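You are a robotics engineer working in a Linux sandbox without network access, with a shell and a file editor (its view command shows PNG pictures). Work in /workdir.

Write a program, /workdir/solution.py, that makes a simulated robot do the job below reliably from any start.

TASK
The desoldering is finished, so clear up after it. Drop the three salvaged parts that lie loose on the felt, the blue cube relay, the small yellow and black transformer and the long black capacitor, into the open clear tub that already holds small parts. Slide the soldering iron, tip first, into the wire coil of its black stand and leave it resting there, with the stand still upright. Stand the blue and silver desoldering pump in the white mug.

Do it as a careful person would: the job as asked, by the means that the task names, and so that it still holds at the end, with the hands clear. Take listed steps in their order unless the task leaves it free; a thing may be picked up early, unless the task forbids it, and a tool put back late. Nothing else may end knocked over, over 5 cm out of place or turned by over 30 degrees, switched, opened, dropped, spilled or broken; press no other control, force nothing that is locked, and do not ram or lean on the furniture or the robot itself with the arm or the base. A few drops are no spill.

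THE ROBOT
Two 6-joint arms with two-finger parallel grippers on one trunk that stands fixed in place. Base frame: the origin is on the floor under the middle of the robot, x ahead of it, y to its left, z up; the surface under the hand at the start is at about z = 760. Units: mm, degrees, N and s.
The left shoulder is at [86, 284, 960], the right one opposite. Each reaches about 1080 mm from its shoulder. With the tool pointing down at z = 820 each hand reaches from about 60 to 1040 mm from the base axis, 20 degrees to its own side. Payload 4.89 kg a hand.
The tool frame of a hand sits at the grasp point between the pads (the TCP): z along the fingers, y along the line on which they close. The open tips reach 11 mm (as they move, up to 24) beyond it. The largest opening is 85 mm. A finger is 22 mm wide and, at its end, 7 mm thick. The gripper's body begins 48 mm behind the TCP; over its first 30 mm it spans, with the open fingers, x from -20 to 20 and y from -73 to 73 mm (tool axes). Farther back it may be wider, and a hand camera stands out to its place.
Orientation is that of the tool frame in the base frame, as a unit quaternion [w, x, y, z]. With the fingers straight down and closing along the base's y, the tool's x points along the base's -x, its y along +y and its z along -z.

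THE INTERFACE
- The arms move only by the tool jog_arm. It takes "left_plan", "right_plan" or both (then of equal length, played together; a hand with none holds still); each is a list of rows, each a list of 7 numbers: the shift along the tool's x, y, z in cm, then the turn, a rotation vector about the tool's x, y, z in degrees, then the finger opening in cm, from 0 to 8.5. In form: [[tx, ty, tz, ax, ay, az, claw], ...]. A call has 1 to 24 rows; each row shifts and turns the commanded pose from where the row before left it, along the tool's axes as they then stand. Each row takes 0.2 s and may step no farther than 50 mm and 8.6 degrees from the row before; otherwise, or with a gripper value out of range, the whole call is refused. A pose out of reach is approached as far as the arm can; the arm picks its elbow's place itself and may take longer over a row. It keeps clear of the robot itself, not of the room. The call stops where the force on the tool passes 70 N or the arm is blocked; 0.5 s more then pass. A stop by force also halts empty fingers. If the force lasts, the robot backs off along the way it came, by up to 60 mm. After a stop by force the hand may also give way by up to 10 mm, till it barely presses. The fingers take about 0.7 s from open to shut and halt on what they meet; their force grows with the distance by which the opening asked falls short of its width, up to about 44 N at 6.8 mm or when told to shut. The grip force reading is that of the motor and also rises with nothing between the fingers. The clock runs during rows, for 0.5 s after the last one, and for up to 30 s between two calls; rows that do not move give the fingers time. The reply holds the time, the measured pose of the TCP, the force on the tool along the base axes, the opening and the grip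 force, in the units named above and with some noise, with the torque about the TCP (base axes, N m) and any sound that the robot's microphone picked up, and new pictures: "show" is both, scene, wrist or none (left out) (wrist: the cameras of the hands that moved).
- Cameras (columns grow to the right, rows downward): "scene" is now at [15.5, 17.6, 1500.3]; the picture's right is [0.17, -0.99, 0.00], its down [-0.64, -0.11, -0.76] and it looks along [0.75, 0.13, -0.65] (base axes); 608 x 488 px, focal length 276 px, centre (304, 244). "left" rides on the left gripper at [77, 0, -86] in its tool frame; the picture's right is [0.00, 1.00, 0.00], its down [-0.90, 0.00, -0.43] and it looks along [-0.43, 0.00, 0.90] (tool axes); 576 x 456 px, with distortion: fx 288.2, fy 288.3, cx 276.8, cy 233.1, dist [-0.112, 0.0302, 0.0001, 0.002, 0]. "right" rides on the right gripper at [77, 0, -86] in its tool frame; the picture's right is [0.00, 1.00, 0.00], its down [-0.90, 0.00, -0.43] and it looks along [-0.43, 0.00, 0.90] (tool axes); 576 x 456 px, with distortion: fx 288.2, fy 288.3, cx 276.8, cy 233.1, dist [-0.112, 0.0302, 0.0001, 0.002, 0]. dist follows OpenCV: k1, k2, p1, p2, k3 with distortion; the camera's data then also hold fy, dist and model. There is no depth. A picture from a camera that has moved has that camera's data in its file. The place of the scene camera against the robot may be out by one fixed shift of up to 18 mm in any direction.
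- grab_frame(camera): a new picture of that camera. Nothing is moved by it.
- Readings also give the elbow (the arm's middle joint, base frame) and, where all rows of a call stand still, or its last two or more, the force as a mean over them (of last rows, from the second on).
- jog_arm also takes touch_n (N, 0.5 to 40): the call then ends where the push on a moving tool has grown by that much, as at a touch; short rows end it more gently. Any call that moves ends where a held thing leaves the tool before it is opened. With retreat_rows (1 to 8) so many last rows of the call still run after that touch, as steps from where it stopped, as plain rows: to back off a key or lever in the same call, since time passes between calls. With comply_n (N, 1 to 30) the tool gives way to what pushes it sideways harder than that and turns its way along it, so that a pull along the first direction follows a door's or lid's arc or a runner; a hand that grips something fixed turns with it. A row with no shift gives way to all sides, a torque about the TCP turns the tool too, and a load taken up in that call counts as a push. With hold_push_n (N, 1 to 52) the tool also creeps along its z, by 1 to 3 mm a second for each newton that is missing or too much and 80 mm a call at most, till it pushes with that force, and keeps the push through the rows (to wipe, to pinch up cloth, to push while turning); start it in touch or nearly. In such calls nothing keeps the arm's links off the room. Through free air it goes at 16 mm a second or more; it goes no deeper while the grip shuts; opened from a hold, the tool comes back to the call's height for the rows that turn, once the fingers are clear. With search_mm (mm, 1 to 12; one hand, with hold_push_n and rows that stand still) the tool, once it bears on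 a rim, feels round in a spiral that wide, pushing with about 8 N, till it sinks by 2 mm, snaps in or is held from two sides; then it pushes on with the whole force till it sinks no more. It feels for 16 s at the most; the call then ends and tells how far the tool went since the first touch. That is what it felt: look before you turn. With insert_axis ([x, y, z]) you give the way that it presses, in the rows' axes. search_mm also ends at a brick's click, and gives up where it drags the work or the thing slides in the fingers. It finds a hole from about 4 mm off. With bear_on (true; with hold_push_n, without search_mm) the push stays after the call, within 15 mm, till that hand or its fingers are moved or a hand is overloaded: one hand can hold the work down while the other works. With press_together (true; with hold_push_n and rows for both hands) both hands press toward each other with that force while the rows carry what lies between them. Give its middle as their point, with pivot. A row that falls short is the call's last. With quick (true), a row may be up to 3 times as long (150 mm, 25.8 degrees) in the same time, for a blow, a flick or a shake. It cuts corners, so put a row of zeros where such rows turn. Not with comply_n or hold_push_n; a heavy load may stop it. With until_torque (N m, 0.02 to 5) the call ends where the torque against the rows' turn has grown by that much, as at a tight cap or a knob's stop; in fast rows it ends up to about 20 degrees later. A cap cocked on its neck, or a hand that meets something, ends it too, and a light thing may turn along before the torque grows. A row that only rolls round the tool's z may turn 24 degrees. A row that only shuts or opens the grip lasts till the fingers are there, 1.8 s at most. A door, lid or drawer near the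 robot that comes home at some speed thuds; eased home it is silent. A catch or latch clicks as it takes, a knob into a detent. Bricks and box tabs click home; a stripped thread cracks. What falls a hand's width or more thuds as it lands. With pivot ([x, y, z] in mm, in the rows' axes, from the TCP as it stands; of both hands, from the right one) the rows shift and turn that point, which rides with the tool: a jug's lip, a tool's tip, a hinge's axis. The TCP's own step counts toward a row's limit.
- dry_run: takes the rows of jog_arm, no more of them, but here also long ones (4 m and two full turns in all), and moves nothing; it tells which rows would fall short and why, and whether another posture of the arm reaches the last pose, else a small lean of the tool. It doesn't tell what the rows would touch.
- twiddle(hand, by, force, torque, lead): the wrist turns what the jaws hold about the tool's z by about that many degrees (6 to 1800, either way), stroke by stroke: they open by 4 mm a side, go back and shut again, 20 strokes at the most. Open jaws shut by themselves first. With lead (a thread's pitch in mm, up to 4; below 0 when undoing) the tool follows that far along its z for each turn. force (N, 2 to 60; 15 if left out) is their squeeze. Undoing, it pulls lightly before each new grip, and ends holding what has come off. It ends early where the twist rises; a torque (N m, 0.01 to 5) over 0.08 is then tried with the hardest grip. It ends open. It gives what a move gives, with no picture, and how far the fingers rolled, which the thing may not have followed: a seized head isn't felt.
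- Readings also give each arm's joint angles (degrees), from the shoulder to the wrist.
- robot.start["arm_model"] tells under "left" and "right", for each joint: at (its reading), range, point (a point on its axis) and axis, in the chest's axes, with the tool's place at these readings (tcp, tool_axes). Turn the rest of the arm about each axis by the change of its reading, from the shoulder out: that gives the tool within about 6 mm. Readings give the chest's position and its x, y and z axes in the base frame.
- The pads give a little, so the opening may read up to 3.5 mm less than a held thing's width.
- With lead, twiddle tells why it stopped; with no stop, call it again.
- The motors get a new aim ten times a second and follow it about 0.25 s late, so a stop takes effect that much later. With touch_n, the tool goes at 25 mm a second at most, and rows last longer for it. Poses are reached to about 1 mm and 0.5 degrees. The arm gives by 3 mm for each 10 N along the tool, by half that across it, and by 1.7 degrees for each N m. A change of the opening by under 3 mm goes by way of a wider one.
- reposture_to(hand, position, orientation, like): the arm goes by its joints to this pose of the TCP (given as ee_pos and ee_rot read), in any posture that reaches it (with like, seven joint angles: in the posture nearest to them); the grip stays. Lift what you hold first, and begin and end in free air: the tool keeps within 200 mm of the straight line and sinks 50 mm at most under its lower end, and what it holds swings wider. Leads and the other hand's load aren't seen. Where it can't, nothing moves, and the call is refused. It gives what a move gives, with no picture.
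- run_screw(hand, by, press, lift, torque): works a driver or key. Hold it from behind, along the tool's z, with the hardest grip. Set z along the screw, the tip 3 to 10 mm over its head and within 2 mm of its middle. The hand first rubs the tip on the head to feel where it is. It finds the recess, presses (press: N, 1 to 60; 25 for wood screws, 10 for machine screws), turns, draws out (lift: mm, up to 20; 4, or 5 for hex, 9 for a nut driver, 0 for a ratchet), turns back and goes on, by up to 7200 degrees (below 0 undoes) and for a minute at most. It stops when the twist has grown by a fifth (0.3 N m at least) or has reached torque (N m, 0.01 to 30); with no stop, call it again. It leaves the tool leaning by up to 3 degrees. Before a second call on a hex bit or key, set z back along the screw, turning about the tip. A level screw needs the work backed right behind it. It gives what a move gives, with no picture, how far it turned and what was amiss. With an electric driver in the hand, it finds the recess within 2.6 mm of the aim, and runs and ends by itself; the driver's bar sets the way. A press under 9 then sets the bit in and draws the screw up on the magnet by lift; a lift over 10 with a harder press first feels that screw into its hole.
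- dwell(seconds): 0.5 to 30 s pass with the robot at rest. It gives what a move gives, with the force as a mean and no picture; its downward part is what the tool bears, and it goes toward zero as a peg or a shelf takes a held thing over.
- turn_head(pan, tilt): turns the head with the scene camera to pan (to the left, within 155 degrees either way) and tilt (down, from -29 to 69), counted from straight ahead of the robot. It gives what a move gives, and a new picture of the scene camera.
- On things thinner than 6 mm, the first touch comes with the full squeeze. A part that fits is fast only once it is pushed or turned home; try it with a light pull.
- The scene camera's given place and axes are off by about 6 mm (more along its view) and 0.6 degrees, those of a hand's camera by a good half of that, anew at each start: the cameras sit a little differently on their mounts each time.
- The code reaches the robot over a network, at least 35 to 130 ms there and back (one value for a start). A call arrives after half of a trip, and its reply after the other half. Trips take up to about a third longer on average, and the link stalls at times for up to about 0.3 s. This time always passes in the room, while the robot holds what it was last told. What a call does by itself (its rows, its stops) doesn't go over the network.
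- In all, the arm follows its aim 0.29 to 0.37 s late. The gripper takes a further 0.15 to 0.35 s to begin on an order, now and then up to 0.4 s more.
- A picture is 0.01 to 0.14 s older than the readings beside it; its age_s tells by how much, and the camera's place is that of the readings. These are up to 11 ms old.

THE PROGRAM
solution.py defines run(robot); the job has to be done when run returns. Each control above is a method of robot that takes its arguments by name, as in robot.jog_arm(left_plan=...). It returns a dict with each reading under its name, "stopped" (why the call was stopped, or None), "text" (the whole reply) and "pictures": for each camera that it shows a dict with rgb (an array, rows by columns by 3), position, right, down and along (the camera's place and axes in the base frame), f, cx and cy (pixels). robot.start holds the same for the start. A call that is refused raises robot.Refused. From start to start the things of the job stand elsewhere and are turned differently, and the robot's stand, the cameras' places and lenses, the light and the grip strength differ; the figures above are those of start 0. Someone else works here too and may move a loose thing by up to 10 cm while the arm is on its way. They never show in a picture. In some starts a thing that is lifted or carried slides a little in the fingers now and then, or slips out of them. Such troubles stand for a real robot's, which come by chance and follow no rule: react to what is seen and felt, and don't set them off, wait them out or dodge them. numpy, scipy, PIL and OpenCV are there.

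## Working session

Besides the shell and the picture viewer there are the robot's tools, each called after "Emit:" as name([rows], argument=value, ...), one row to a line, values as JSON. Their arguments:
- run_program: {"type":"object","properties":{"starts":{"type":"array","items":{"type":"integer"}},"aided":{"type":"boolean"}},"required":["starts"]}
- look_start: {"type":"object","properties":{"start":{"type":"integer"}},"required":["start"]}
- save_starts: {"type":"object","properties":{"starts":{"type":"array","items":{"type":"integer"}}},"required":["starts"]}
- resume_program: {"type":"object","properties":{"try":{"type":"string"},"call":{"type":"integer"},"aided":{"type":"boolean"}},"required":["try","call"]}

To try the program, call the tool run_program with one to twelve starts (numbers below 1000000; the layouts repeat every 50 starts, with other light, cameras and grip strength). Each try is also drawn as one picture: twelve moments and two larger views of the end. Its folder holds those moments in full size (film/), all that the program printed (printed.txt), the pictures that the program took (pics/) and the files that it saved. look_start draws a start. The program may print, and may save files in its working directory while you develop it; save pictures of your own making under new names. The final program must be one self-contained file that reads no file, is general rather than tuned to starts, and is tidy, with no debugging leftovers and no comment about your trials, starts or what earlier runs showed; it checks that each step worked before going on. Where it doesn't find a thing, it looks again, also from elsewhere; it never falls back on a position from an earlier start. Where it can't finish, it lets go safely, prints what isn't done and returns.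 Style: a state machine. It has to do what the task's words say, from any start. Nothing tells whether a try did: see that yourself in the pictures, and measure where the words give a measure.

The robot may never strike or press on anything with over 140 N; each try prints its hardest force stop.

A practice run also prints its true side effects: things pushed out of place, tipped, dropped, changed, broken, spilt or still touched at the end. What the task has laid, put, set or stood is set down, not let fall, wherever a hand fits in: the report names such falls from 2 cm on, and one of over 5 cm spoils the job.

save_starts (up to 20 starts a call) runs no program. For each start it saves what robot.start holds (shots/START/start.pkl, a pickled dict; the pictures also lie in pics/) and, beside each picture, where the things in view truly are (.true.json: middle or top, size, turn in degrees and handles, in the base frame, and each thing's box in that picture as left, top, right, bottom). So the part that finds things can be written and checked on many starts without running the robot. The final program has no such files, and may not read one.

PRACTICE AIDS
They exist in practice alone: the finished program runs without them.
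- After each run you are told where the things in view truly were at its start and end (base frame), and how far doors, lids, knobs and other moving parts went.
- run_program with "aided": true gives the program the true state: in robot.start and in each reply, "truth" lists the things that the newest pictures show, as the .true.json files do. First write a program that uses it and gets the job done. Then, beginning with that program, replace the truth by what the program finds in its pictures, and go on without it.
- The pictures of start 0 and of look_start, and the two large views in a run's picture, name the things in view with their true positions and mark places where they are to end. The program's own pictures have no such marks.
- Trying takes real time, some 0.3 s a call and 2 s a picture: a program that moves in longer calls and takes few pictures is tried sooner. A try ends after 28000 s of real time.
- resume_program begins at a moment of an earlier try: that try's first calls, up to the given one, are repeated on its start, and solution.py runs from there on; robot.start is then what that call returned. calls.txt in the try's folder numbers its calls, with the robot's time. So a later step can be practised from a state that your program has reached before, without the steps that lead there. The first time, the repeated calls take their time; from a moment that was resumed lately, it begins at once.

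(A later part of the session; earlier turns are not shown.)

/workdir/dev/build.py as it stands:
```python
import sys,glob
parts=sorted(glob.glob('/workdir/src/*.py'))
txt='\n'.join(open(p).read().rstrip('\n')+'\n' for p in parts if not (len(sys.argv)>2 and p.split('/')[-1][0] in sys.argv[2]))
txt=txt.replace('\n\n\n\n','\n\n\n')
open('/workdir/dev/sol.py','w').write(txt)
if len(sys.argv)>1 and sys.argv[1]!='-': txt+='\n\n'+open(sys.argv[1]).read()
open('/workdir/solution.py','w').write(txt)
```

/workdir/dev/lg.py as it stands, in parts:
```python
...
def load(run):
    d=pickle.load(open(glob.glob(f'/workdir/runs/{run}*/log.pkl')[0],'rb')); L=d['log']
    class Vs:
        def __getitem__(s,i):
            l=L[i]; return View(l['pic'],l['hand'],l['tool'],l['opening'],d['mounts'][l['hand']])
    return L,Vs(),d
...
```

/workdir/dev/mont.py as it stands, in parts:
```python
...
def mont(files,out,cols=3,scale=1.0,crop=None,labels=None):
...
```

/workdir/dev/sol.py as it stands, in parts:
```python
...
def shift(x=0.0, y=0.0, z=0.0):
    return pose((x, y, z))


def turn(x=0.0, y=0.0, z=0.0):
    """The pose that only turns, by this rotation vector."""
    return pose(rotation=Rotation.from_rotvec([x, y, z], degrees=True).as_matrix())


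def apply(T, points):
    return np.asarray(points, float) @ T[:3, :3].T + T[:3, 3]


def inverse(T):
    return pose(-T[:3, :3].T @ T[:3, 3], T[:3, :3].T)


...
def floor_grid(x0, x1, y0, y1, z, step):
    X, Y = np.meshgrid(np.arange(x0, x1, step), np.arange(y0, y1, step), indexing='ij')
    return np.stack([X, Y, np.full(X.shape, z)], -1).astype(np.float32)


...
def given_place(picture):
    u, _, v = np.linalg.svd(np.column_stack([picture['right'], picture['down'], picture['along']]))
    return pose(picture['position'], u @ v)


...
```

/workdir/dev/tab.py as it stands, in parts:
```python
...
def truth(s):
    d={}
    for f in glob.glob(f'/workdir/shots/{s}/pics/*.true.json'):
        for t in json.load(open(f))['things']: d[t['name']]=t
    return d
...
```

```bash
cd /workdir; cat src/c_view.py; cat dev/trace.py; cat dev/hook.py; cat dev/sum.sh dev/tr.sh; ls runs | tail -30
```

```text
# ---------------------------------------------------------------- pictures

FELT = np.array([150.0, 69.0, 67.0], np.float32)
LIGHT_RANGE = 3.6


def ramp(x, low, high):
    """0 at `low`, 1 at `high`, straight between them."""
    return np.clip((x - low) / (high - low), 0, 1).astype(np.float32)


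def given_place(picture):
    u, _, v = np.linalg.svd(np.column_stack([picture['right'], picture['down'], picture['along']]))
    return pose(picture['position'], u @ v)


class View:
    """A picture of a hand camera, with its lens, its place and what colour each pixel has."""

    def __init__(self, picture, hand, tool, opening, mount):
        self.rgb, self.hand, self.tool = picture['rgb'], hand, tool
        self.focal = np.float32([picture['f'], picture.get('fy', picture['f'])])
        self.centre = np.float32([picture['cx'], picture['cy']])
        self.lens = np.float32(picture.get('dist', np.zeros(5)))
        self.correct(mount)
        self.seen = self.outside(tool, finger_solids(opening))
        self.seen[int(0.89 * len(self.seen)):] = 0
        self.classify()

    def correct(self, mount):
        """Take the camera to sit at this pose in the tool's frame."""
        self.place = self.tool @ mount
        self.eye = self.place[:3, 3]

    def distort(self, x, y):
        k1, k2, p1, p2, k3 = self.lens
        r = x * x + y * y
        gain = 1 + r * (k1 + r * (k2 + r * k3))
        return x * gain + 2 * p1 * x * y + p2 * (r + 2 * x * x), y * gain + p1 * (r + 2 * y * y) + 2 * p2 * x * y

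    def project(self, points):
        q = (points - self.eye.astype(np.float32)) @ self.place[:3, :3].astype(np.float32)
        depth = np.maximum(q[..., 2], 1e-3)
        x, y = self.distort(np.clip(q[..., 0] / depth, -2, 2), np.clip(q[..., 1] / depth, -2, 2))
        return np.stack([x, y], -1) * self.focal + self.centre

    def on_plane(self, pixels, z):
        """Where these pixels' rays meet the height z."""
        goal = (np.asarray(pixels, float) - self.centre) / self.focal
        x, y = goal[..., 0], goal[..., 1]
        for _ in range(8):
            a, b = self.distort(x, y)
            x, y = x + goal[..., 0] - a, y + goal[..., 1] - b
        ray = np.stack([x, y, np.ones_like(x)], -1) @ self.place[:3, :3].T
        return self.eye + ray * ((z - self.eye[2]) / ray[..., 2])[..., None]

    def sample(self, image, points):
        """The image's values where a grid of points shows in it; 0 outside."""
        return cv2.remap(image, self.project(points).astype(np.float32), None, cv2.INTER_LINEAR)

    def outside(self, T, solids):
        """1 for the pixels that these convex solids at T leave free."""
        mask = np.ones(self.rgb.shape[:2], np.float32)
        for points in solids:
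            cv2.fillConvexPoly(mask, cv2.convexHull(self.project(apply(T, points)).round().astype(np.int32)), 0)
        return cv2.erode(mask, np.ones((7, 7), np.uint8))

    def without(self, T, solids):
        """The same view, with what these solids cover left out."""
        view = copy.copy(self)
        view.seen = self.seen * self.outside(T, solids)
        return view

    def classify(self):
        """Grade each pixel for each colour, with the felt as the reference for light and cast."""
        rgb = cv2.GaussianBlur(self.rgb.astype(np.float32), (0, 0), 0.6) + 1
        red = (rgb[..., 0] > 1.7 * rgb[..., 1:].max(-1)) & (rgb[..., 0] > 50)
        if red.sum() > 2000:
            rgb *= FELT / np.median(rgb[red], 0)
        r, g, b = np.moveaxis(rgb, -1, 0)
        redness = (r - (g + b) / 2) / (r + (g + b) / 2 + 6)
        amber = (g - b) / (g + 20)
        blue = ramp((b - np.maximum(r, g)) / (b + 20), 0.1, 0.3)
        yellow = ramp(amber, 0.12, 0.3) * ramp(g / r, 0.55, 0.7) * ramp(g / r, 1.2, 1.05)
        green = ramp((g - r) / (g + 20), 0.1, 0.22)
        plain = (1 - ramp(redness, 0.1, 0.24)) * (1 - blue) * (1 - yellow) * (1 - green)
        felt = ramp(redness, 0.08, 0.18) * ramp(amber, 0.3, 0.15) * ramp(amber, -0.3, -0.15)
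        black, peak = plain * ramp(g, 115, 85), rgb.max(-1)
        bare = ((felt > 0.5) & (r - np.maximum(g, b) > 16)).astype(np.uint8)
        bare = cv2.morphologyEx(bare, cv2.MORPH_CLOSE, np.ones((2, 2), np.uint8))
        _, parts, stats, _ = cv2.connectedComponentsWithStats(cv2.erode(bare, np.ones((3, 3), np.uint8)))
        grades = dict(felt=felt, blue=blue, yellow=yellow, grey=plain, white=plain * ramp(g, 85, 125), black=black,
                      coal=np.maximum(plain * ramp(g, 150, 120), ramp(peak, 80, 60)), amber=np.maximum(yellow, black),
                      ink=np.maximum(plain, ramp(peak, 58, 42)), dull=np.maximum(felt, 0.85 * plain),
                      any=1 - felt, light=np.log(b / 10 + 1) / LIGHT_RANGE,
                      bare=((parts > 0) & (stats[parts, cv2.CC_STAT_AREA] > 400)) * self.seen)
        self.grades = {name: cv2.convertScaleAbs(grade, alpha=255) for name, grade in grades.items()}

    def grade(self, name):
        """From 0 to 1 for each pixel: how much it has a colour, how light it is, or whether it is open felt."""
        return self.grades[name] / np.float32(255)


def felt_matches(views, step=1.25, half=16, reach=12):
    """Rows (view, pixel, other view, pixel) of spots of felt that show in two views."""
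    grid = floor_grid(380, 1020, -520, 520, TABLE, step)
    layers = []
    for view in views:
        shade = view.sample(np.log(view.rgb[..., :2].sum(-1, dtype=np.float32) + 20), grid)
        felt = cv2.morphologyEx(view.grade('bare'), cv2.MORPH_CLOSE, np.ones((7, 7)))
        mask = (view.sample(felt, grid) > 0.99).astype(np.float32)
        fine, coarse = (cv2.GaussianBlur(shade * mask, (0, 0), s) / (cv2.GaussianBlur(mask, (0, 0), s) + 1e-4)
                        for s in (1.2, 5.0))
        layers.append(((fine - coarse) * mask, cv2.blur(mask, (2 * half + 1,) * 2) > 0.98))
    wide, rows = half + reach, []
    lattice = np.zeros(grid.shape[:2], bool)
    lattice[wide:-wide:20, wide:-wide:20] = True
    for (i, (a, a_whole)), (j, (b, b_whole)) in itertools.combinations(enumerate(layers), 2):
        spots = np.argwhere(lattice & a_whole & b_whole)
        for r, c in spots[::len(spots) // 90 + 1]:
            match = cv2.matchTemplate(b[r - wide:r + wide + 1, c - wide:c + wide + 1],
                                      a[r - half:r + half + 1, c - half:c + half + 1], cv2.TM_CCOEFF_NORMED)
            _, best, _, (x, y) = cv2.minMaxLoc(match)
            if best > 0.55 and 0 < min(x, y) and max(x, y) < 2 * reach:
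                vertex = [(p - n) / (2 * (p - 2 * m + n) - 1e-9) for p, m, n in
                          (match[y - 1:y + 2, x], match[y, x - 1:x + 2])]
                offset = step * np.array([y - reach + vertex[0], x - reach + vertex[1], 0])
                rows.append((i, *views[i].project(grid[r, c]), j, *views[j].project(grid[r, c] + offset)))
    return np.array(rows).reshape(-1, 6)


def calibrate(views, mounts):
    """Better mounts for the cameras: those with which all views agree on the felt's pattern."""
    rows = felt_matches(views)
    spread = np.array([3, 3, 4, 0.4, 0.4, 0.4] * 2 + [0.5])

    def corrected(x):
        return {hand: mounts[hand] @ shift(*c[:3]) @ turn(*c[3:]) for hand, c in zip(HANDS, (x[:6], x[6:12]))}

    def misfit(x):
        ends, trial = np.zeros((2, len(rows), 3)), corrected(x)
        for k, view in enumerate(views):
            view.correct(trial[view.hand])
            for side in (0, 1):
                mine = rows[:, 3 * side] == k
                ends[side, mine] = view.on_plane(rows[mine, 3 * side + 1:3 * side + 3], TABLE + x[12])
        error = (ends[0] - ends[1])[:, :2]
        return np.r_[(error / (1 + dot(error, error) / 4)[:, None] ** 0.4).ravel(), x / spread]

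    x = least_squares(misfit, np.zeros(13), x_scale=spread, max_nfev=15).x
    misfit(x)
    return corrected(x)
# ---- dev tracing
import pickle, time, sys, functools
sys.path.insert(0,'/workdir/dev')
np.set_printoptions(precision=1,suppress=True,linewidth=200)
_LOG=[]; _JOG=[]; _F=open('trace.txt','w'); _T={}; _t0=time.time(); _J={}
def _p(*a): print(f'[{time.time()-_t0:4.0f}|{_J["job"].body.state["time_s"]:5.1f}|c{_J.get("n",0)}]',*a,file=_F,flush=True)
_NAMES={'relay':'blue relay','transformer':'small yellow transformer','capacitor':'long black capacitor','iron':'soldering iron','pump':'blue desoldering pump','stand':'soldering iron stand','tub':'clear parts tub','mug':'mug'}
def _err(m,T):
    t=_T.get(_NAMES[m.name])
    if t is None or T is None or 'centre' not in t: return ''
    c=np.array(t['centre']); y=t['yaw']
    if m is MUG: c=c-19*heading(y)
    if m is STAND: c=c-13.5*heading(y+90)
    if m is CAPACITOR: y+=90
    mid={'iron':(120.5,0,0),'pump':(104,0,0)}.get(m.name,(0,0,0)); sym=getattr(m,'symmetry',1e-6)
    return 'err',np.r_[(apply(T,mid)-c)[:3 if m.name in('iron','pump') else 2],(yaw_of(T)-y+sym/2)%sym-sym/2],'tilt',t.get('tilt')
class _R:
    def __init__(s,r): s.r=r; s.start=r.start; s.Refused=r.Refused
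    def __getattr__(s,n):
        def call(**k):
            _J['n']=_J.get('n',0)+1
            o=getattr(s.r,n)(**k)
            for t in o.get('truth') or []: _T[t['name']]=t
            if n=='grab_frame':
                b=_J['job'].body; h=k['camera']
                _LOG.append(dict(tag=_J.get('state'),hand=h,pic=o['pictures'][h],tool=b.tool(h),opening=b.width(h),truth=o.get('truth'),mount=b.mounts[h],call=_J['n'],hold=_J['job'].hold,chore=_J['job'].chore and _J['job'].chore.thing.name,holder=_J['job'].hand))
            if n=='jog_arm':
                h='left' if 'left_plan' in k else 'right'; f=np.array(o[h+'_contact_force'])
                _JOG.append(dict(call=_J['n'],hand=h,rows=k[h+'_plan'],pos=o[h+'_ee_pos'],q=o[h+'_joint angles'],f=f,w=o[h+'_width'],stopped=o['stopped'],text=o['text']))
                snd=[l[-70:] for l in o['text'].split('\n') if 'sound' in l.lower() or 'heard' in l.lower() or 'out of reach' in l]
                if o['stopped'] or np.abs(f).max()>3.5 or snd or 'touch_n' in k: _p('  jog',h,np.array(o[h+'_ee_pos']),'F',f,'w',o[h+'_width'],(o['stopped'] or '')[:110],*snd)
            return o
        return call
def _wrap(cls,name,fmt):
    f=getattr(cls,name)
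    @functools.wraps(f)
    def g(s,*a,**k):
        o=f(s,*a,**k); t=fmt(s,o,*a,**k)
        if t: _p('  '+name,*t)
        return o
    setattr(cls,name,g)
for _c in (Solid,Vessel):
    _wrap(_c,'find',lambda s,o,*a,**k:(s.name,f'{o[0]:.2f}',None if o[1] is None else np.r_[o[1][:2,3],yaw_of(o[1])],*_err(s,o[1])))
_wrap(Solid,'track',lambda s,o,*a,**k:(s.name,f'{o[0]:.2f}',*_err(s,o[1])))
_note=Bench.note
def _n2(s,m,T,*a):
    if m in s.places and m in (TUB,MUG,STAND) and gap(s.places[m],T)[0]>6: _p('  MOVED',m.name,T[:2,3]-s.places[m][:2,3],*_err(m,T))
    if m is STAND and _J.get('state') in ('align','lower'): _p('  stand at',*_err(m,T))
    return _note(s,m,T,*a)
Bench.note=_n2
_wrap(Body,'soar',lambda s,o,h,T,*a:(s.tool(h)[:3,3],'from',T[:3,3]))
_wrap(Job,'carry',lambda s,o:('seat',s.seat[:3,3],'z',s.seat[:3,2]*10))
_wrap(Body,'set_claw',lambda s,o,h,w:(h,round(w),'->',s.width(h)) if w==0 else None)
_wrap(Body,'gaze',lambda s,o,h,p,*a,**k:(h,o,o and (s.tool(h)@s.mounts[h])[:3,3]-p))
_wrap(Job,'best_grip',lambda s,o:(o[0],o[1][:3,3],'yaw',round(yaw_of(o[1])),'pitch',round(np.degrees(np.arcsin(o[1][2,0]))),'roll',round(np.degrees(np.arcsin(o[1][2,1])))))
_wrap(Job,'measure_hold',lambda s,o,*a:('tip',s.hold[:3,3],'axis',np.degrees(np.arcsin(s.hold[2:3,0])),*_err(s.chore.thing,s.body.tool(s.hand)@s.hold)))
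def _where():
    j=_J['job']; C=j.bench.places[STAND]@COIL; p=(inverse(C)@j.body.tool(j.hand)@j.hold@shift(68))[:3,3]; return np.array([68-p[0],p[1],p[2]])
_W=[]
_wrap(Body,'jog',lambda s,o,*a,**k:_W.append(_where()) if 'hold_push_n' in k else None)
_wrap(Job,'work_in',lambda s,o:(o.__name__,*[f'{w[0]:.0f}' for w in _W],'uv',_W[-1][1:],_W.clear() or ''))
_wrap(Job,'resting',lambda s,o,*a:(o,))
_wrap(Tool,'fit_free',lambda s,o,V,T,*a:(s.name,f'{s.quality(V,o,False):.2f}','moved',np.array(gap(o,T)),'elev',round(np.degrees(np.arcsin(o[2,0]))),*_err(s,o)))
_lower=Job.lower
def _l(s):
    o=_lower(s)
    if s.chore.thing is IRON: _p('  touch at',_where())
    return o
_l.__name__='lower'; Job.lower=_l
def _state(name):
    f=getattr(Job,name)
    @functools.wraps(f)
    def g(s):
        _J['state']=name; _p(name.upper(),s.chore.thing.name if s.chore else '')
        try: return f(s)
        except Exception as e: _p('!!',repr(e)); raise
    setattr(Job,name,g)
for _n in 'begin overlook approach grasp set_aside hoist carry align lower work_in back_out release verify recover relocate set_down inspect finish'.split():
    if hasattr(Job,_n): _state(_n)
class _Stop(Exception): pass
def run(robot):
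    job=_J['job']=Job(_R(robot))
    try:
        globals()['job']=job; exec(open('/workdir/dev/hook.py').read(),globals()); job.run()
    except _Stop: pass
    finally:
        _p('END'); pickle.dump(dict(log=_LOG,jog=_JOG,mounts=job.body.mounts,height=getattr(job.body.room,'height',None)),open('log.pkl','wb'))
import os
_S=int(os.getcwd().split('start')[-1]); _C=collections.Counter()
def _patch(cls,name):
    def deco(f):
        old=getattr(cls,name)
        @functools.wraps(old)
        def g(s,*a,**k): return f(old,s,*a,**k)
        setattr(cls,name,g)
    return deco
job.chores=[c for c in job.chores if c.thing is IRON]
_D=[]
def _tr(n):
    t=_T.get(n,{}); return np.array([*t.get('centre',[0,0,0]),t.get('yaw',0),t.get('tilt',0)],int)
def _log(tag,look=True):
    b=job.body; h=job.hand; st=b.state; C=job.bench.places[STAND]@COIL; R=C[:3,:3]
    if look: job.robot.grab_frame(camera=job.watchers[-1])
    I=inverse(C)@b.tool(h)@(job.hold if job.hold is not None else np.eye(4))
    rv=Rotation.from_matrix(I[:3,:3]).as_rotvec(degrees=True)
    _p('W',tag,_where() if job.hold is not None else '','roll',round(rv[0]),'F',R.T@np.array(st[h+'_contact_force']),'M',(R.T@np.array(st[h+'_ft_torque'])*100).round(),'stand',_tr('soldering iron stand'),'iron',_tr('soldering iron')[:3])
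@_patch(Body,'jog')
def _(old,s,h,poses,**k):
    o=old(s,h,poses,**k)
    if 'hold_push_n' in k: _C['n']+=1; _log(_C['n'],_C['n']%2)
    return o
@_patch(Job,'release')
def _(old,s):
    _log('pre'); o=old(s); _log('post'); return o
@_patch(Job,'verify')
def _(old,s):
    try: old(s)
    finally: _log('end'); raise _Stop
#!/bin/bash
# sum.sh run-glob : short summary of traced runs
for d in /workdir/runs/$1; do echo == $(basename $d); grep -E "soar|touch at|work_in |!!|MOVED|heard|sound|BACK_OUT|SET_DOWN|fit_free.* 0\.[0-5]" $d/trace.txt | sed -e 's/^\[ *[0-9]*| *\([0-9]*\)\.[0-9]|\(c[0-9]*\)\]/\2/' -e 's/  */ /g' | grep -v 'fit_free [a-z]* 0.[6-9]' | cut -c1-150; done
#!/bin/bash
# tr.sh run from-pattern nlines
f=/workdir/runs/$1/trace.txt
n=$(grep -n -m1 -- "$2" $f | cut -d: -f1)
tail -n +$n $f | head -n $3 | sed -e 's/stopped in row \([0-9]*\) ([a-z]* hand): the force on the tool changed.*/TOUCH \1/' -e 's/^\[ *[0-9]*| *\([0-9]*\)\.[0-9]|\(c[0-9]*\)\]/\2/' -e 's/  */ /g' | cut -c1-140
048_start255
048_start258
048_start301
048_start303
048_start305
048_start313
048_start320
048_start324
049_start255
049_start258
049_start307
049_start309
049_start311
049_start316
049_start322
049_start326
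050_start30
050_start31
050_start32
050_start33
050_start34
050_start35
050_start36
050_start37
050_start38
050_start39
051_start30
051_start33
051_start80
051_start83
```

```bash
cd /workdir; for s in 30 80; do echo == $s; grep -E "W |touch at|seat" runs/051_start$s/trace.txt | sed -e 's/^\[ *[0-9]*| *\([0-9]*\)\.[0-9]|\(c[0-9]*\)\]/\1 \2/' -e 's/  */ /g' | cut -c1-170 | tail -22; done; ls runs/051_start30 runs/051_start30/film
```

```text
== 30
169 c57 carry seat [818.2 -71.6 941.9] z [ 2.4 1.9 -9.5]
198 c70 touch at [70.4 -0.3 -0.7]
200 c72 W 1 [74. -1.1 -0.7] roll 23 F [-0.2 0.7 0. ] M [-0. 7. -6.] stand [ 749 -43 818 -117 0] iron [816 -63 904]
202 c73 W 2 [77.6 -0.8 -0.8] roll 23 F [0.1 0.5 1.2] M [ 2. 20. -4.] stand [ 750 -43 818 -117 0] iron [815 -62 901]
203 c75 W 3 [79.8 -1. -0.7] roll 23 F [-0. 2.1 1. ] M [ 1. 13. -6.] stand [ 750 -43 818 -117 0] iron [813 -62 899]
205 c76 W 4 [81.5 -1.1 -0.8] roll 23 F [0.1 0.3 0.1] M [-1. 7. -7.] stand [ 750 -43 818 -118 0] iron [812 -61 898]
207 c78 W 5 [81.9 -1.2 -0.7] roll 23 F [ 0.6 0.8 -0.3] M [ -1. 4. -10.] stand [ 750 -43 818 -118 0] iron [812 -61 898]
207 c79 W pre [81.9 -1.2 -0.7] roll 23 F [ 0.6 0.8 -0.3] M [ -1. 4. -10.] stand [ 750 -43 818 -118 0] iron [812 -61 898]
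211 c82 W post roll 10 F [ 0.5 -0.3 -0.3] M [ 2. -2. 1.] stand [ 806 -72 812 -118 60] iron [ 899 -108 799]
281 c106 W end roll -120 F [-0.1 0.4 -0.2] M [-2. 2. 0.] stand [ 806 -72 812 -118 60] iron [ 899 -108 799]
== 80
169 c57 carry seat [816.7 -70.7 941. ] z [ 2.4 2. -9.5]
198 c70 touch at [72.6 0.1 0. ]
200 c72 W 1 [77.5 -0.4 -0.4] roll 22 F [-0.8 1.3 -1.1] M [ 1. 3. -4.] stand [ 749 -42 818 -117 0] iron [815 -62 902]
202 c73 W 2 [82.4 -0.3 -0. ] roll 22 F [-0.4 -0.2 -1.3] M [-4. 2. -3.] stand [ 749 -43 818 -117 0] iron [812 -61 898]
204 c75 W 3 [85.1 -0.3 -0.1] roll 22 F [ 3.7 -0.7 -0.2] M [-9. -2. 2.] stand [ 749 -42 818 -117 0] iron [811 -60 896]
206 c76 W 4 [85.2 -0.4 -0. ] roll 22 F [1.3 0.1 0.2] M [-8. 1. -1.] stand [ 749 -42 818 -117 0] iron [811 -60 896]
206 c77 W pre [85.2 -0.4 -0. ] roll 22 F [1.3 0.1 0.2] M [-8. 1. -1.] stand [ 749 -42 818 -117 0] iron [811 -60 896]
210 c80 W post roll 11 F [ 0.4 -0.1 -0.5] M [ 3. 1. -1.] stand [ 749 -42 818 -117 0] iron [813 -62 894]
228 c89 W end roll 11 F [-0.3 0.5 -0.1] M [-1. -0. 0.] stand [ 749 -42 818 -117 0] iron [813 -62 894]
runs/051_start30:
calls.txt
film
film.png
log.pkl
pics
printed.txt
solution.py
trace.txt

runs/051_start30/film:
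00_0s.png
01_24s.png
02_36s.png
03_59s.png
04_72s.png
05_94s.png
06_136s.png
07_166s.png
08_187s.png
09_225s.png
10_254s.png
11_290s.png
```

```bash
cd /workdir; cat dev/crop.py dev/lg.py dev/last.py dev/mont.py
```

```text
from lg import *
# crop.py run name half call... : crops around a thing's true centre
r,name,half=sys.argv[1:4]; half=int(half); L,V,d=load(r); ims=[];lab=[]
c=[]
for l,v in zip(L,V):
    for t in l['truth'] or []:
        if t['name']==name and (not sys.argv[4:] or str(l['call']) in sys.argv[4:]): c.append((np.linalg.norm(v.eye-t['centre']),l['call'],v,np.array(t['centre'])))
for dist,call,v,p in sorted(sorted(c,key=lambda x:x[0])[:8],key=lambda x:x[1]):
    h=int(half*288/dist); u=v.project(p)
    im=cv2.getRectSubPix(v.rgb[...,::-1].copy(),(2*h,2*h),tuple(map(float,u))); ims.append(cv2.resize(im,(340,340),interpolation=cv2.INTER_CUBIC)); lab.append(f'c{call}')
mont(ims,'../view/a.png',4,labels=lab)
from sol import *
import pickle,sys,glob; from mont import mont
np.set_printoptions(precision=1,suppress=True,linewidth=200)
def load(run):
    d=pickle.load(open(glob.glob(f'/workdir/runs/{run}*/log.pkl')[0],'rb')); L=d['log']
    class Vs:
        def __getitem__(s,i):
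            l=L[i]; return View(l['pic'],l['hand'],l['tool'],l['opening'],d['mounts'][l['hand']])
    return L,Vs(),d
def draw(v,items=(),zoom=2,centre=None,size=(300,240),gamma=0.8):
    im=(255*(v.rgb[...,::-1]/255.)**gamma).astype(np.uint8); im=cv2.resize(im,None,fx=zoom,fy=zoom,interpolation=cv2.INTER_CUBIC)
    for m,T in items:
        ps=[p for p,_ in m.pieces] if isinstance(m,Solid) else [ring(m.radius,m.height,48)]
        for p in ps: cv2.polylines(im,[cv2.convexHull((((v.project(apply(T,p))+.5)*zoom-.5)*16).round().astype(np.int32))],True,(0,255,0),1,cv2.LINE_AA,4)
    if centre is not None:
        u=(v.project(np.array(centre,float))+.5)*zoom; im=cv2.getRectSubPix(im,(int(size[0]*zoom),int(size[1]*zoom)),(float(u[0]),float(u[1])))
    return im
def idx(L): return [(i,l['call'],l['tag'],l['chore'],l['hand']) for i,l in enumerate(L)]
import pickle,sys,glob
for d in sorted(glob.glob(f'/workdir/runs/{sys.argv[1]}/log.pkl')):
    L=pickle.load(open(d,'rb')); T={}
    for l in L['log']:
        for t in l['truth'] or []:
            if any(n in t['name'] for n in sys.argv[2:]) and 'centre' in t: T[t['name']]=(l['call'],[int(x) for x in t['centre']])
    print(d.split('/')[-2],T)
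import sys,cv2,numpy as np
def mont(files,out,cols=3,scale=1.0,crop=None,labels=None):
    ims=[]
    for i,f in enumerate(files):
        im=cv2.imread(f) if isinstance(f,str) else f
        if crop: im=im[crop[1]:crop[3],crop[0]:crop[2]]
        if scale!=1: im=cv2.resize(im,None,fx=scale,fy=scale,interpolation=cv2.INTER_CUBIC if scale>1 else cv2.INTER_AREA)
        im=im.copy()
        lab=labels[i] if labels else (f[-32:] if isinstance(f,str) else str(i))
        cv2.putText(im,str(lab),(4,14),0,0.45,(0,255,255),1)
        ims.append(im)
    h=max(i.shape[0] for i in ims); w=max(i.shape[1] for i in ims)
    rows=(len(ims)+cols-1)//cols
    M=np.zeros((rows*h,cols*w,3),np.uint8)
    for k,im in enumerate(ims):
        r,c=divmod(k,cols); M[r*h:r*h+im.shape[0],c*w:c*w+im.shape[1]]=im
    cv2.imwrite(out,M)
if __name__=='__main__':
    mont(sys.argv[4:],sys.argv[1],int(sys.argv[2]),float(sys.argv[3]))
```

```bash
cd /workdir/dev; cat > t50.py <<'E'
from lg import *
ims=[];lab=[]
for r in ('051_start30','051_start80'):
    L,V,d=load(r)
    for i,l in enumerate(L):
        if l['tag'] in('work_in','release','verify') and l['call']<86 and l['call']>73:
            ims.append(V[i].rgb[...,::-1].copy()); lab.append(f"{r[-2:]} c{l['call']} {l['tag']} {l['hand']}")
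print(lab)
mont(ims,'../view/a.png',4,0.75,labels=lab)
E
python t50.py
```

```text
['30 c75 work_in left', '30 c78 work_in left', '30 c79 work_in left', '30 c82 release left', '30 c83 verify right', '30 c84 verify left', '80 c75 work_in left', '80 c77 work_in left', '80 c80 release left', '80 c81 verify right', '80 c82 verify left']
```

View /workdir/view/a.png

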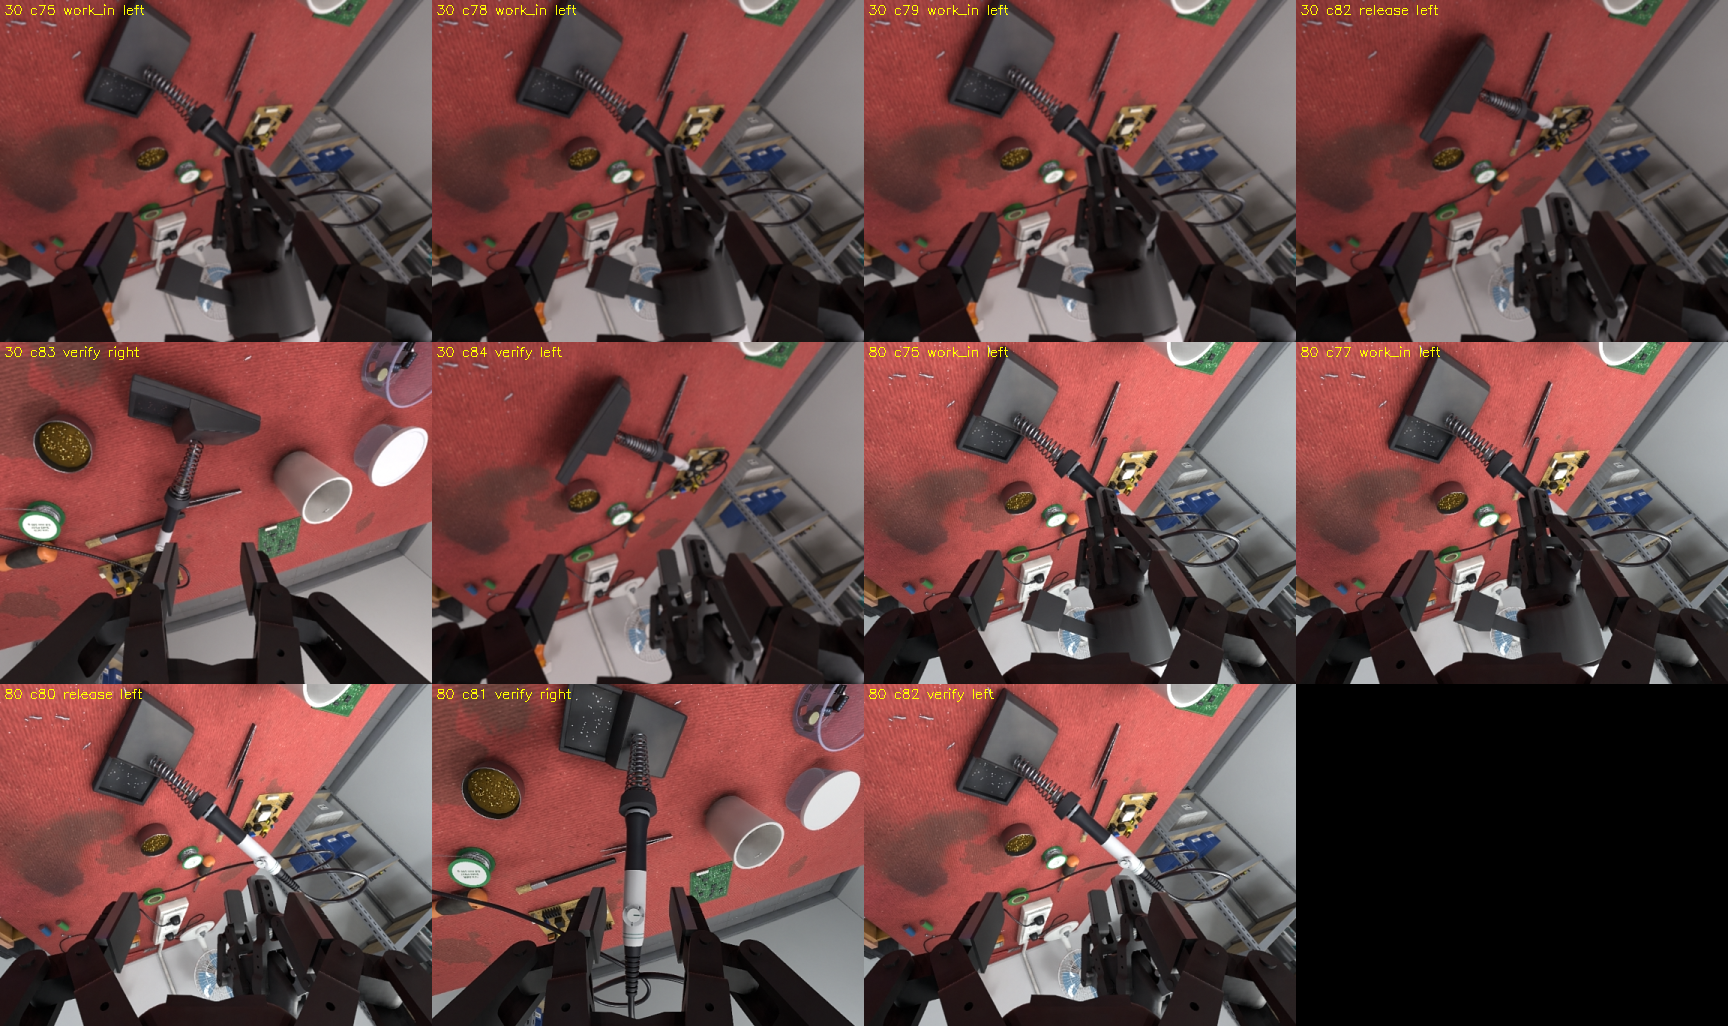

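```bash
cd /workdir/dev; python - <<'E'
import pickle
d=pickle.load(open('../runs/051_start80/log.pkl','rb'))
for j in d['jog']:
    if j['call'] in (76,78): print(j['text']); print()
E
cat hook_cord.py | head -40; cat x.sh; python - <<'E'
import cv2,sys
sys.path.insert(0,'/workdir/dev')
from mont import mont
f='/workdir/runs/051_start80/film/'
import glob
fs=sorted(glob.glob(f+'*.png')); print(fs); print(cv2.imread(fs[0]).shape)
mont([fs[i] for i in (0,6,7,8,9,11)],'/workdir/view/a.png',3,1.0)
E
```

```text
time_s: 206.7
left_ee_pos: [708.2, 7.1, 1007.5]
left_ee_rot: [0.352, 0.613, 0.708, 0.001]
left_contact_force: [0.1, 0.0, 0.1]
left_mean force: [0.04, 0.11, 0.16]
left_ft_torque: [0.0, 0.0, -0.02]
left_width: 85.3
left_grip_force: 0.0
left_joint angles: [17.7, 26.5, 0.0, 96.5, 161.9, 75.1, -58.7]
left_elbow: [237.7, 357.9, 1339.0]
right_ee_pos: [806.3, -67.1, 929.2]
right_ee_rot: [0.126, 0.086, 0.983, 0.106]
right_contact_force: [0.6, -0.2, 1.1]
right_mean force: [0.85, -0.41, 0.47]
right_ft_torque: [-0.03, 0.03, -0.07]
right_width: 18.4
right_grip_force: 43.8
right_joint angles: [14.0, 41.1, 0.0, 71.8, 130.8, 83.3, 25.1]
right_elbow: [333.2, -348.4, 1282.3]
right joints allow a turn about the tool's z of: [150.0, -200.0]
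chest position: [-0.1, 0.2, 960.0]
chest axes: [[1.0, 0.0, 0.0], [0.0, 1.0, 0.0], [0.0, 0.0, 1.0]]
head pan, tilt: [6.2, 41.6]

time_s: 208.4
left_ee_pos: [708.2, 7.1, 1007.5]
left_ee_rot: [0.352, 0.613, 0.708, 0.001]
left_contact_force: [0.8, 0.1, 0.6]
left_mean force: [-0.09, -0.01, 0.02]
left_ft_torque: [0.0, 0.0, -0.01]
left_width: 85.3
left_grip_force: 0.0
left_joint angles: [17.7, 26.5, 0.0, 96.5, 161.9, 75.1, -58.7]
left_elbow: [237.7, 357.9, 1339.0]
right_ee_pos: [806.3, -67.1, 929.2]
right_ee_rot: [0.126, 0.086, 0.983, 0.106]
right_contact_force: [0.4, -0.2, 0.3]
right_mean force: [-0.07, -0.1, -0.07]
right_ft_torque: [0.02, 0.0, 0.02]
right_width: 38.0
right_grip_force: 0.0
right_joint angles: [14.0, 41.1, 0.0, 71.8, 130.8, 83.3, 25.0]
right_elbow: [333.2, -348.4, 1282.3]
right joints allow a turn about the tool's z of: [150.0, -200.0]
chest position: [-0.1, 0.2, 960.0]
chest axes: [[1.0, 0.0, 0.0], [0.0, 1.0, 0.0], [0.0, 0.0, 1.0]]
head pan, tilt: [6.2, 41.6]

import os
_S=int(os.getcwd().split('start')[-1]); VAR=_S//50
job.chores=[c for c in job.chores if c.thing is IRON]; job.chore=job.chores[0]
_X=open('x.txt','w')
def P(*a): print(*a,file=_X,flush=True)
_raw=job.robot.r; _film=[]
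def snap():
    _film.append(_raw.grab_frame(camera='scene')['pictures']['scene']['rgb'])
def census(n0):
    out={}
    for l in _LOG[n0:]:
        here={}
        for t in l['truth'] or []:
            if 'centre' in t and 'yaw' in t and 'moves' not in t: here.setdefault(t['name'],[]).append((*t['centre'],t['yaw'],t.get('tilt') or 0))
        for n,v in here.items():
            for x in v:
                if all(np.linalg.norm(np.subtract(x[:3],y[:3]))>4 for y in out.get(n,[])): out.setdefault(n,[]).append(x)
    return out
def wide(j):
    b=j.body; st=j.bench.places[STAND]; h='right' if abs(yaw_of(st)+117)<60 else 'left'
    B=shift(*st[:3,3])@turn(z=yaw_of(st)+117); b.park(OTHER[h]); V=[]
    for p in ((-150,-470,0),(50,-300,0),(-150,-50,0)):
        if b.gaze(h,apply(B,p),[-UP],360): V.append(b.look(h))
    g=apply(B,floor_grid(-340,260,-680,220,3,2.0)).astype(np.float32)
    im,_=from_above(V,[v.rgb[...,::-1].copy() for v in V],g); return (255*(im[::-1,::-1]/255)**.7).astype(np.uint8)
_begin=Job.begin
def begin(j):
    global _before,_map0
    j.bench.survey=lambda m,s=j.bench.survey:s((STAND,TUB,MUG,IRON,PUMP))
    o=_begin(j); _map0=wide(j); _before=census(0); return o
Job.begin=begin
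def inspect(j):
    n=len(_LOG); m=wide(j); cv2.imwrite('maps.png',np.hstack([_map0,m]))
    for name,v in census(n).items():
        for x in v:
            if name in _before and 'soldering iron' !=name and 'cord' not in name:
                y=min(_before[name],key=lambda y:np.linalg.norm(np.subtract(x[:3],y[:3]))); d=np.linalg.norm(np.subtract(x[:3],y[:3])); a=(x[3]-y[3]+180)%360-180
                if d>5 or abs(a)>6: P(name,f'{d:.0f}mm {a:.0f}deg')
    raise _Stop
Job.inspect=inspect
#!/bin/bash
# x.sh file : build experiment
cd /workdir; cat dev/xb.py $1 > dev/_x.py; python dev/build.py dev/_x.py
['/workdir/runs/051_start80/film/00_0s.png', '/workdir/runs/051_start80/film/01_15s.png', '/workdir/runs/051_start80/film/02_29s.png', '/workdir/runs/051_start80/film/03_50s.png', '/workdir/runs/051_start80/film/04_64s.png', '/workdir/runs/051_start80/film/05_77s.png', '/workdir/runs/051_start80/film/06_94s.png', '/workdir/runs/051_start80/film/07_136s.png', '/workdir/runs/051_start80/film/08_153s.png', '/workdir/runs/051_start80/film/09_183s.png', '/workdir/runs/051_start80/film/10_205s.png', '/workdir/runs/051_start80/film/11_230s.png']
(400, 640, 3)
```

View /workdir/view/a.png

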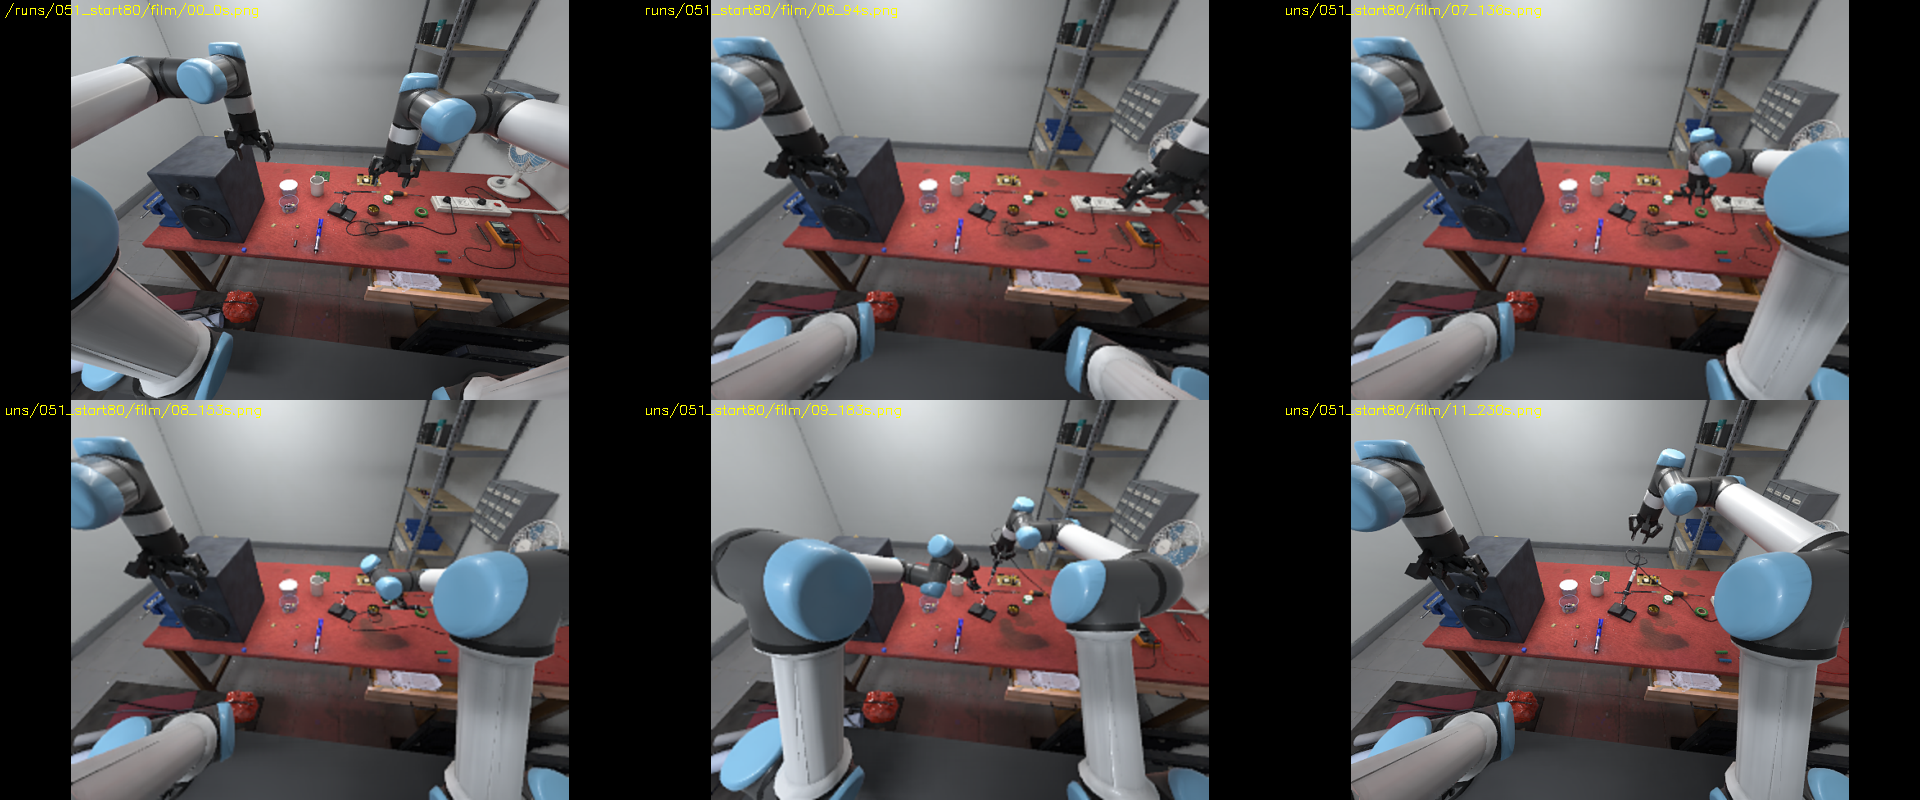

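```bash
cd /workdir/dev; cat tab.py | head -30; ls ../shots/0 ../shots/0/pics; python - <<'E'
import json,glob
f=glob.glob('/workdir/shots/0/**/*scene*.true.json',recursive=True)[0]
d=json.load(open(f))
T=d if isinstance(d,list) else d.get('things',d)
for t in T:
    if any(k in t['name'] for k in ('cord','iron','plug','strip','socket')): print(t)
E
```

```text
import json,glob,pickle,sys
import numpy as np
def truth(s):
    d={}
    for f in glob.glob(f'/workdir/shots/{s}/pics/*.true.json'):
        for t in json.load(open(f))['things']: d[t['name']]=t
    return d
if __name__=='__main__':
    S=sorted(int(p.split('/')[-1]) for p in glob.glob('/workdir/shots/*'))
    names=set()
    for s in S: names|=set(truth(s))
    for n in sorted(names):
        print(n)
        for s in S:
            t=truth(s).get(n)
            if t and 'moves' not in t: print('  ',s,t.get('centre',t.get('top')),t.get('size'),t.get('yaw'),t.get('tilt'),t.get('foot_top_z'),t.get('handles',''))
../shots/0:
pics
start.pkl

../shots/0/pics:
000_left.json
000_left.png
000_left.true.json
000_right.json
000_right.png
000_right.true.json
000_scene.json
000_scene.png
000_scene.true.json
{'name': 'soldering iron', 'centre': [612.0, -232.0, 771.0], 'size': [246.0, 22.0, 22.0], 'yaw': 0.0, 'tilt': 1, 'foot_top_z': [758.0, 784.0], 'box': [410, 280, 422, 344]}
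{'name': 'iron stand coil', 'top': [746.0, 23.0, 803.0], 'size': [18.0, 18.0], 'yaw': -117.0}
{'name': 'soldering iron stand', 'centre': [749.0, 8.0, 818.0], 'size': [135.0, 105.0, 117.0], 'yaw': -117.0, 'tilt': 0, 'foot_top_z': [760.0, 877.0], 'box': [320, 240, 363, 287]}
{'name': 'soldering iron heat dial', 'centre': [669.0, -232.0, 780.0], 'handles': [[669.0, -232.0, 780.0]], 'moves': 'turns', 'axis': [-0.02, 0.0, -1.0], 'pivot': [669.0, -232.0, 779.0], 'now': 150.0, 'shut_open': [0.0, 250.0]}
```

Emit:
save_starts(starts=[30,31,32,33,34,35,36,37,38,39])

```text
shots/30: start.pkl, pics/000_scene.true.json, pics/000_right.true.json, pics/000_left.true.json
shots/31: start.pkl, pics/000_scene.true.json, pics/000_right.true.json, pics/000_left.true.json
shots/32: start.pkl, pics/000_scene.true.json, pics/000_right.true.json, pics/000_left.true.json
shots/33: start.pkl, pics/000_scene.true.json, pics/000_right.true.json, pics/000_left.true.json
shots/34: start.pkl, pics/000_scene.true.json, pics/000_right.true.json, pics/000_left.true.json
shots/35: start.pkl, pics/000_scene.true.json, pics/000_right.true.json, pics/000_left.true.json
shots/36: start.pkl, pics/000_scene.true.json, pics/000_right.true.json, pics/000_left.true.json
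shots/37: start.pkl, pics/000_scene.true.json, pics/000_right.true.json, pics/000_left.true.json
shots/38: start.pkl, pics/000_scene.true.json, pics/000_right.true.json, pics/000_left.true.json
shots/39: start.pkl, pics/000_scene.true.json, pics/000_right.true.json, pics/000_left.true.json
```

```bash
cd /workdir/dev; cat > t51.py <<'E'
from lg import *
from tab import truth
ims=[];lab=[]
for s in range(40):
    t=truth(s); st=t['soldering iron stand']; ir=t.get('soldering iron')
    S=pickle.load(open(f'../shots/{s}/start.pkl','rb')); p=S['pictures']['scene']
    c=np.array(st['centre']); B=shift(c[0],c[1],760)@turn(z=st['yaw']+117)
    g=apply(B,floor_grid(-400,260,-800,260,3,3.5)).astype(np.float32)
    T=given_place(p); q=(g-T[:3,3])@T[:3,:3]; u=q[...,:2]/q[...,2:]*p['f']+(p['cx'],p['cy'])
    im=cv2.remap(p['rgb'][...,::-1].copy(),u.astype(np.float32),None,cv2.INTER_CUBIC)[::-1,::-1]
    ims.append((255*(im/255)**.7).astype(np.uint8)); 
    rel=(ir['yaw']-st['yaw']-117+180)%360-180 if ir else None
    lab.append(f'{s} {rel}')
    print(s,rel,ir and apply(inverse(B),ir['centre'])[:2].round(),end=' | ')
mont(ims,'../view/a.png',6,labels=lab)
E
python t51.py
```

```text
0 0.0 [-137. -240.] | 1 111.0 [-261.  -78.] | 2 -91.0 [-264. -113.] | 3 -104.0 [-240.  -78.] | 4 -90.0 [ -87. -273.] | 5 163.0 [-179. -176.] | 6 89.0 [-182.  -45.] | 7 163.0 [-168. -250.] | 8 55.0 [-182.  -93.] | 9 -4.0 [-185. -227.] | 10 -171.0 [ -83. -256.] | 11 -69.0 [-243. -225.] | 12 10.0 [-154. -274.] | 13 -96.0 [-141. -170.] | 14 -180.0 [-176. -332.] | 15 -40.0 [-227.  -85.] | 16 -101.0 [-273.  -85.] | 17 96.0 [-130. -148.] | 18 73.0 [-185.  -93.] | 19 -84.0 [ -86. -233.] | 20 150.0 [-214.  -50.] | 21 70.0 [-169. -131.] | 22 -87.0 [-223.  -89.] | 23 44.0 [-227.  -61.] | 24 -94.0 [-164. -213.] |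 25 -74.0 [-186. -186.] | 26 -89.0 [-189. -193.] | 27 -119.0 [-233.  -60.] | 28 23.0 [-181. -166.] | 29 -103.0 [-223. -139.] | 30 96.0 [ -59. -288.] | 31 37.0 [-162. -180.] | 32 30.0 [-146. -185.] | 33 16.0 [-169. -152.] | 34 152.0 [-154. -239.] | 35 -1.0 [-163. -189.] | 36 -137.0 [-175. -189.] | 37 -95.0 [-248. -221.] | 38 2.0 [-174. -260.] | 39 120.0 [-219.  -90.] | 
```

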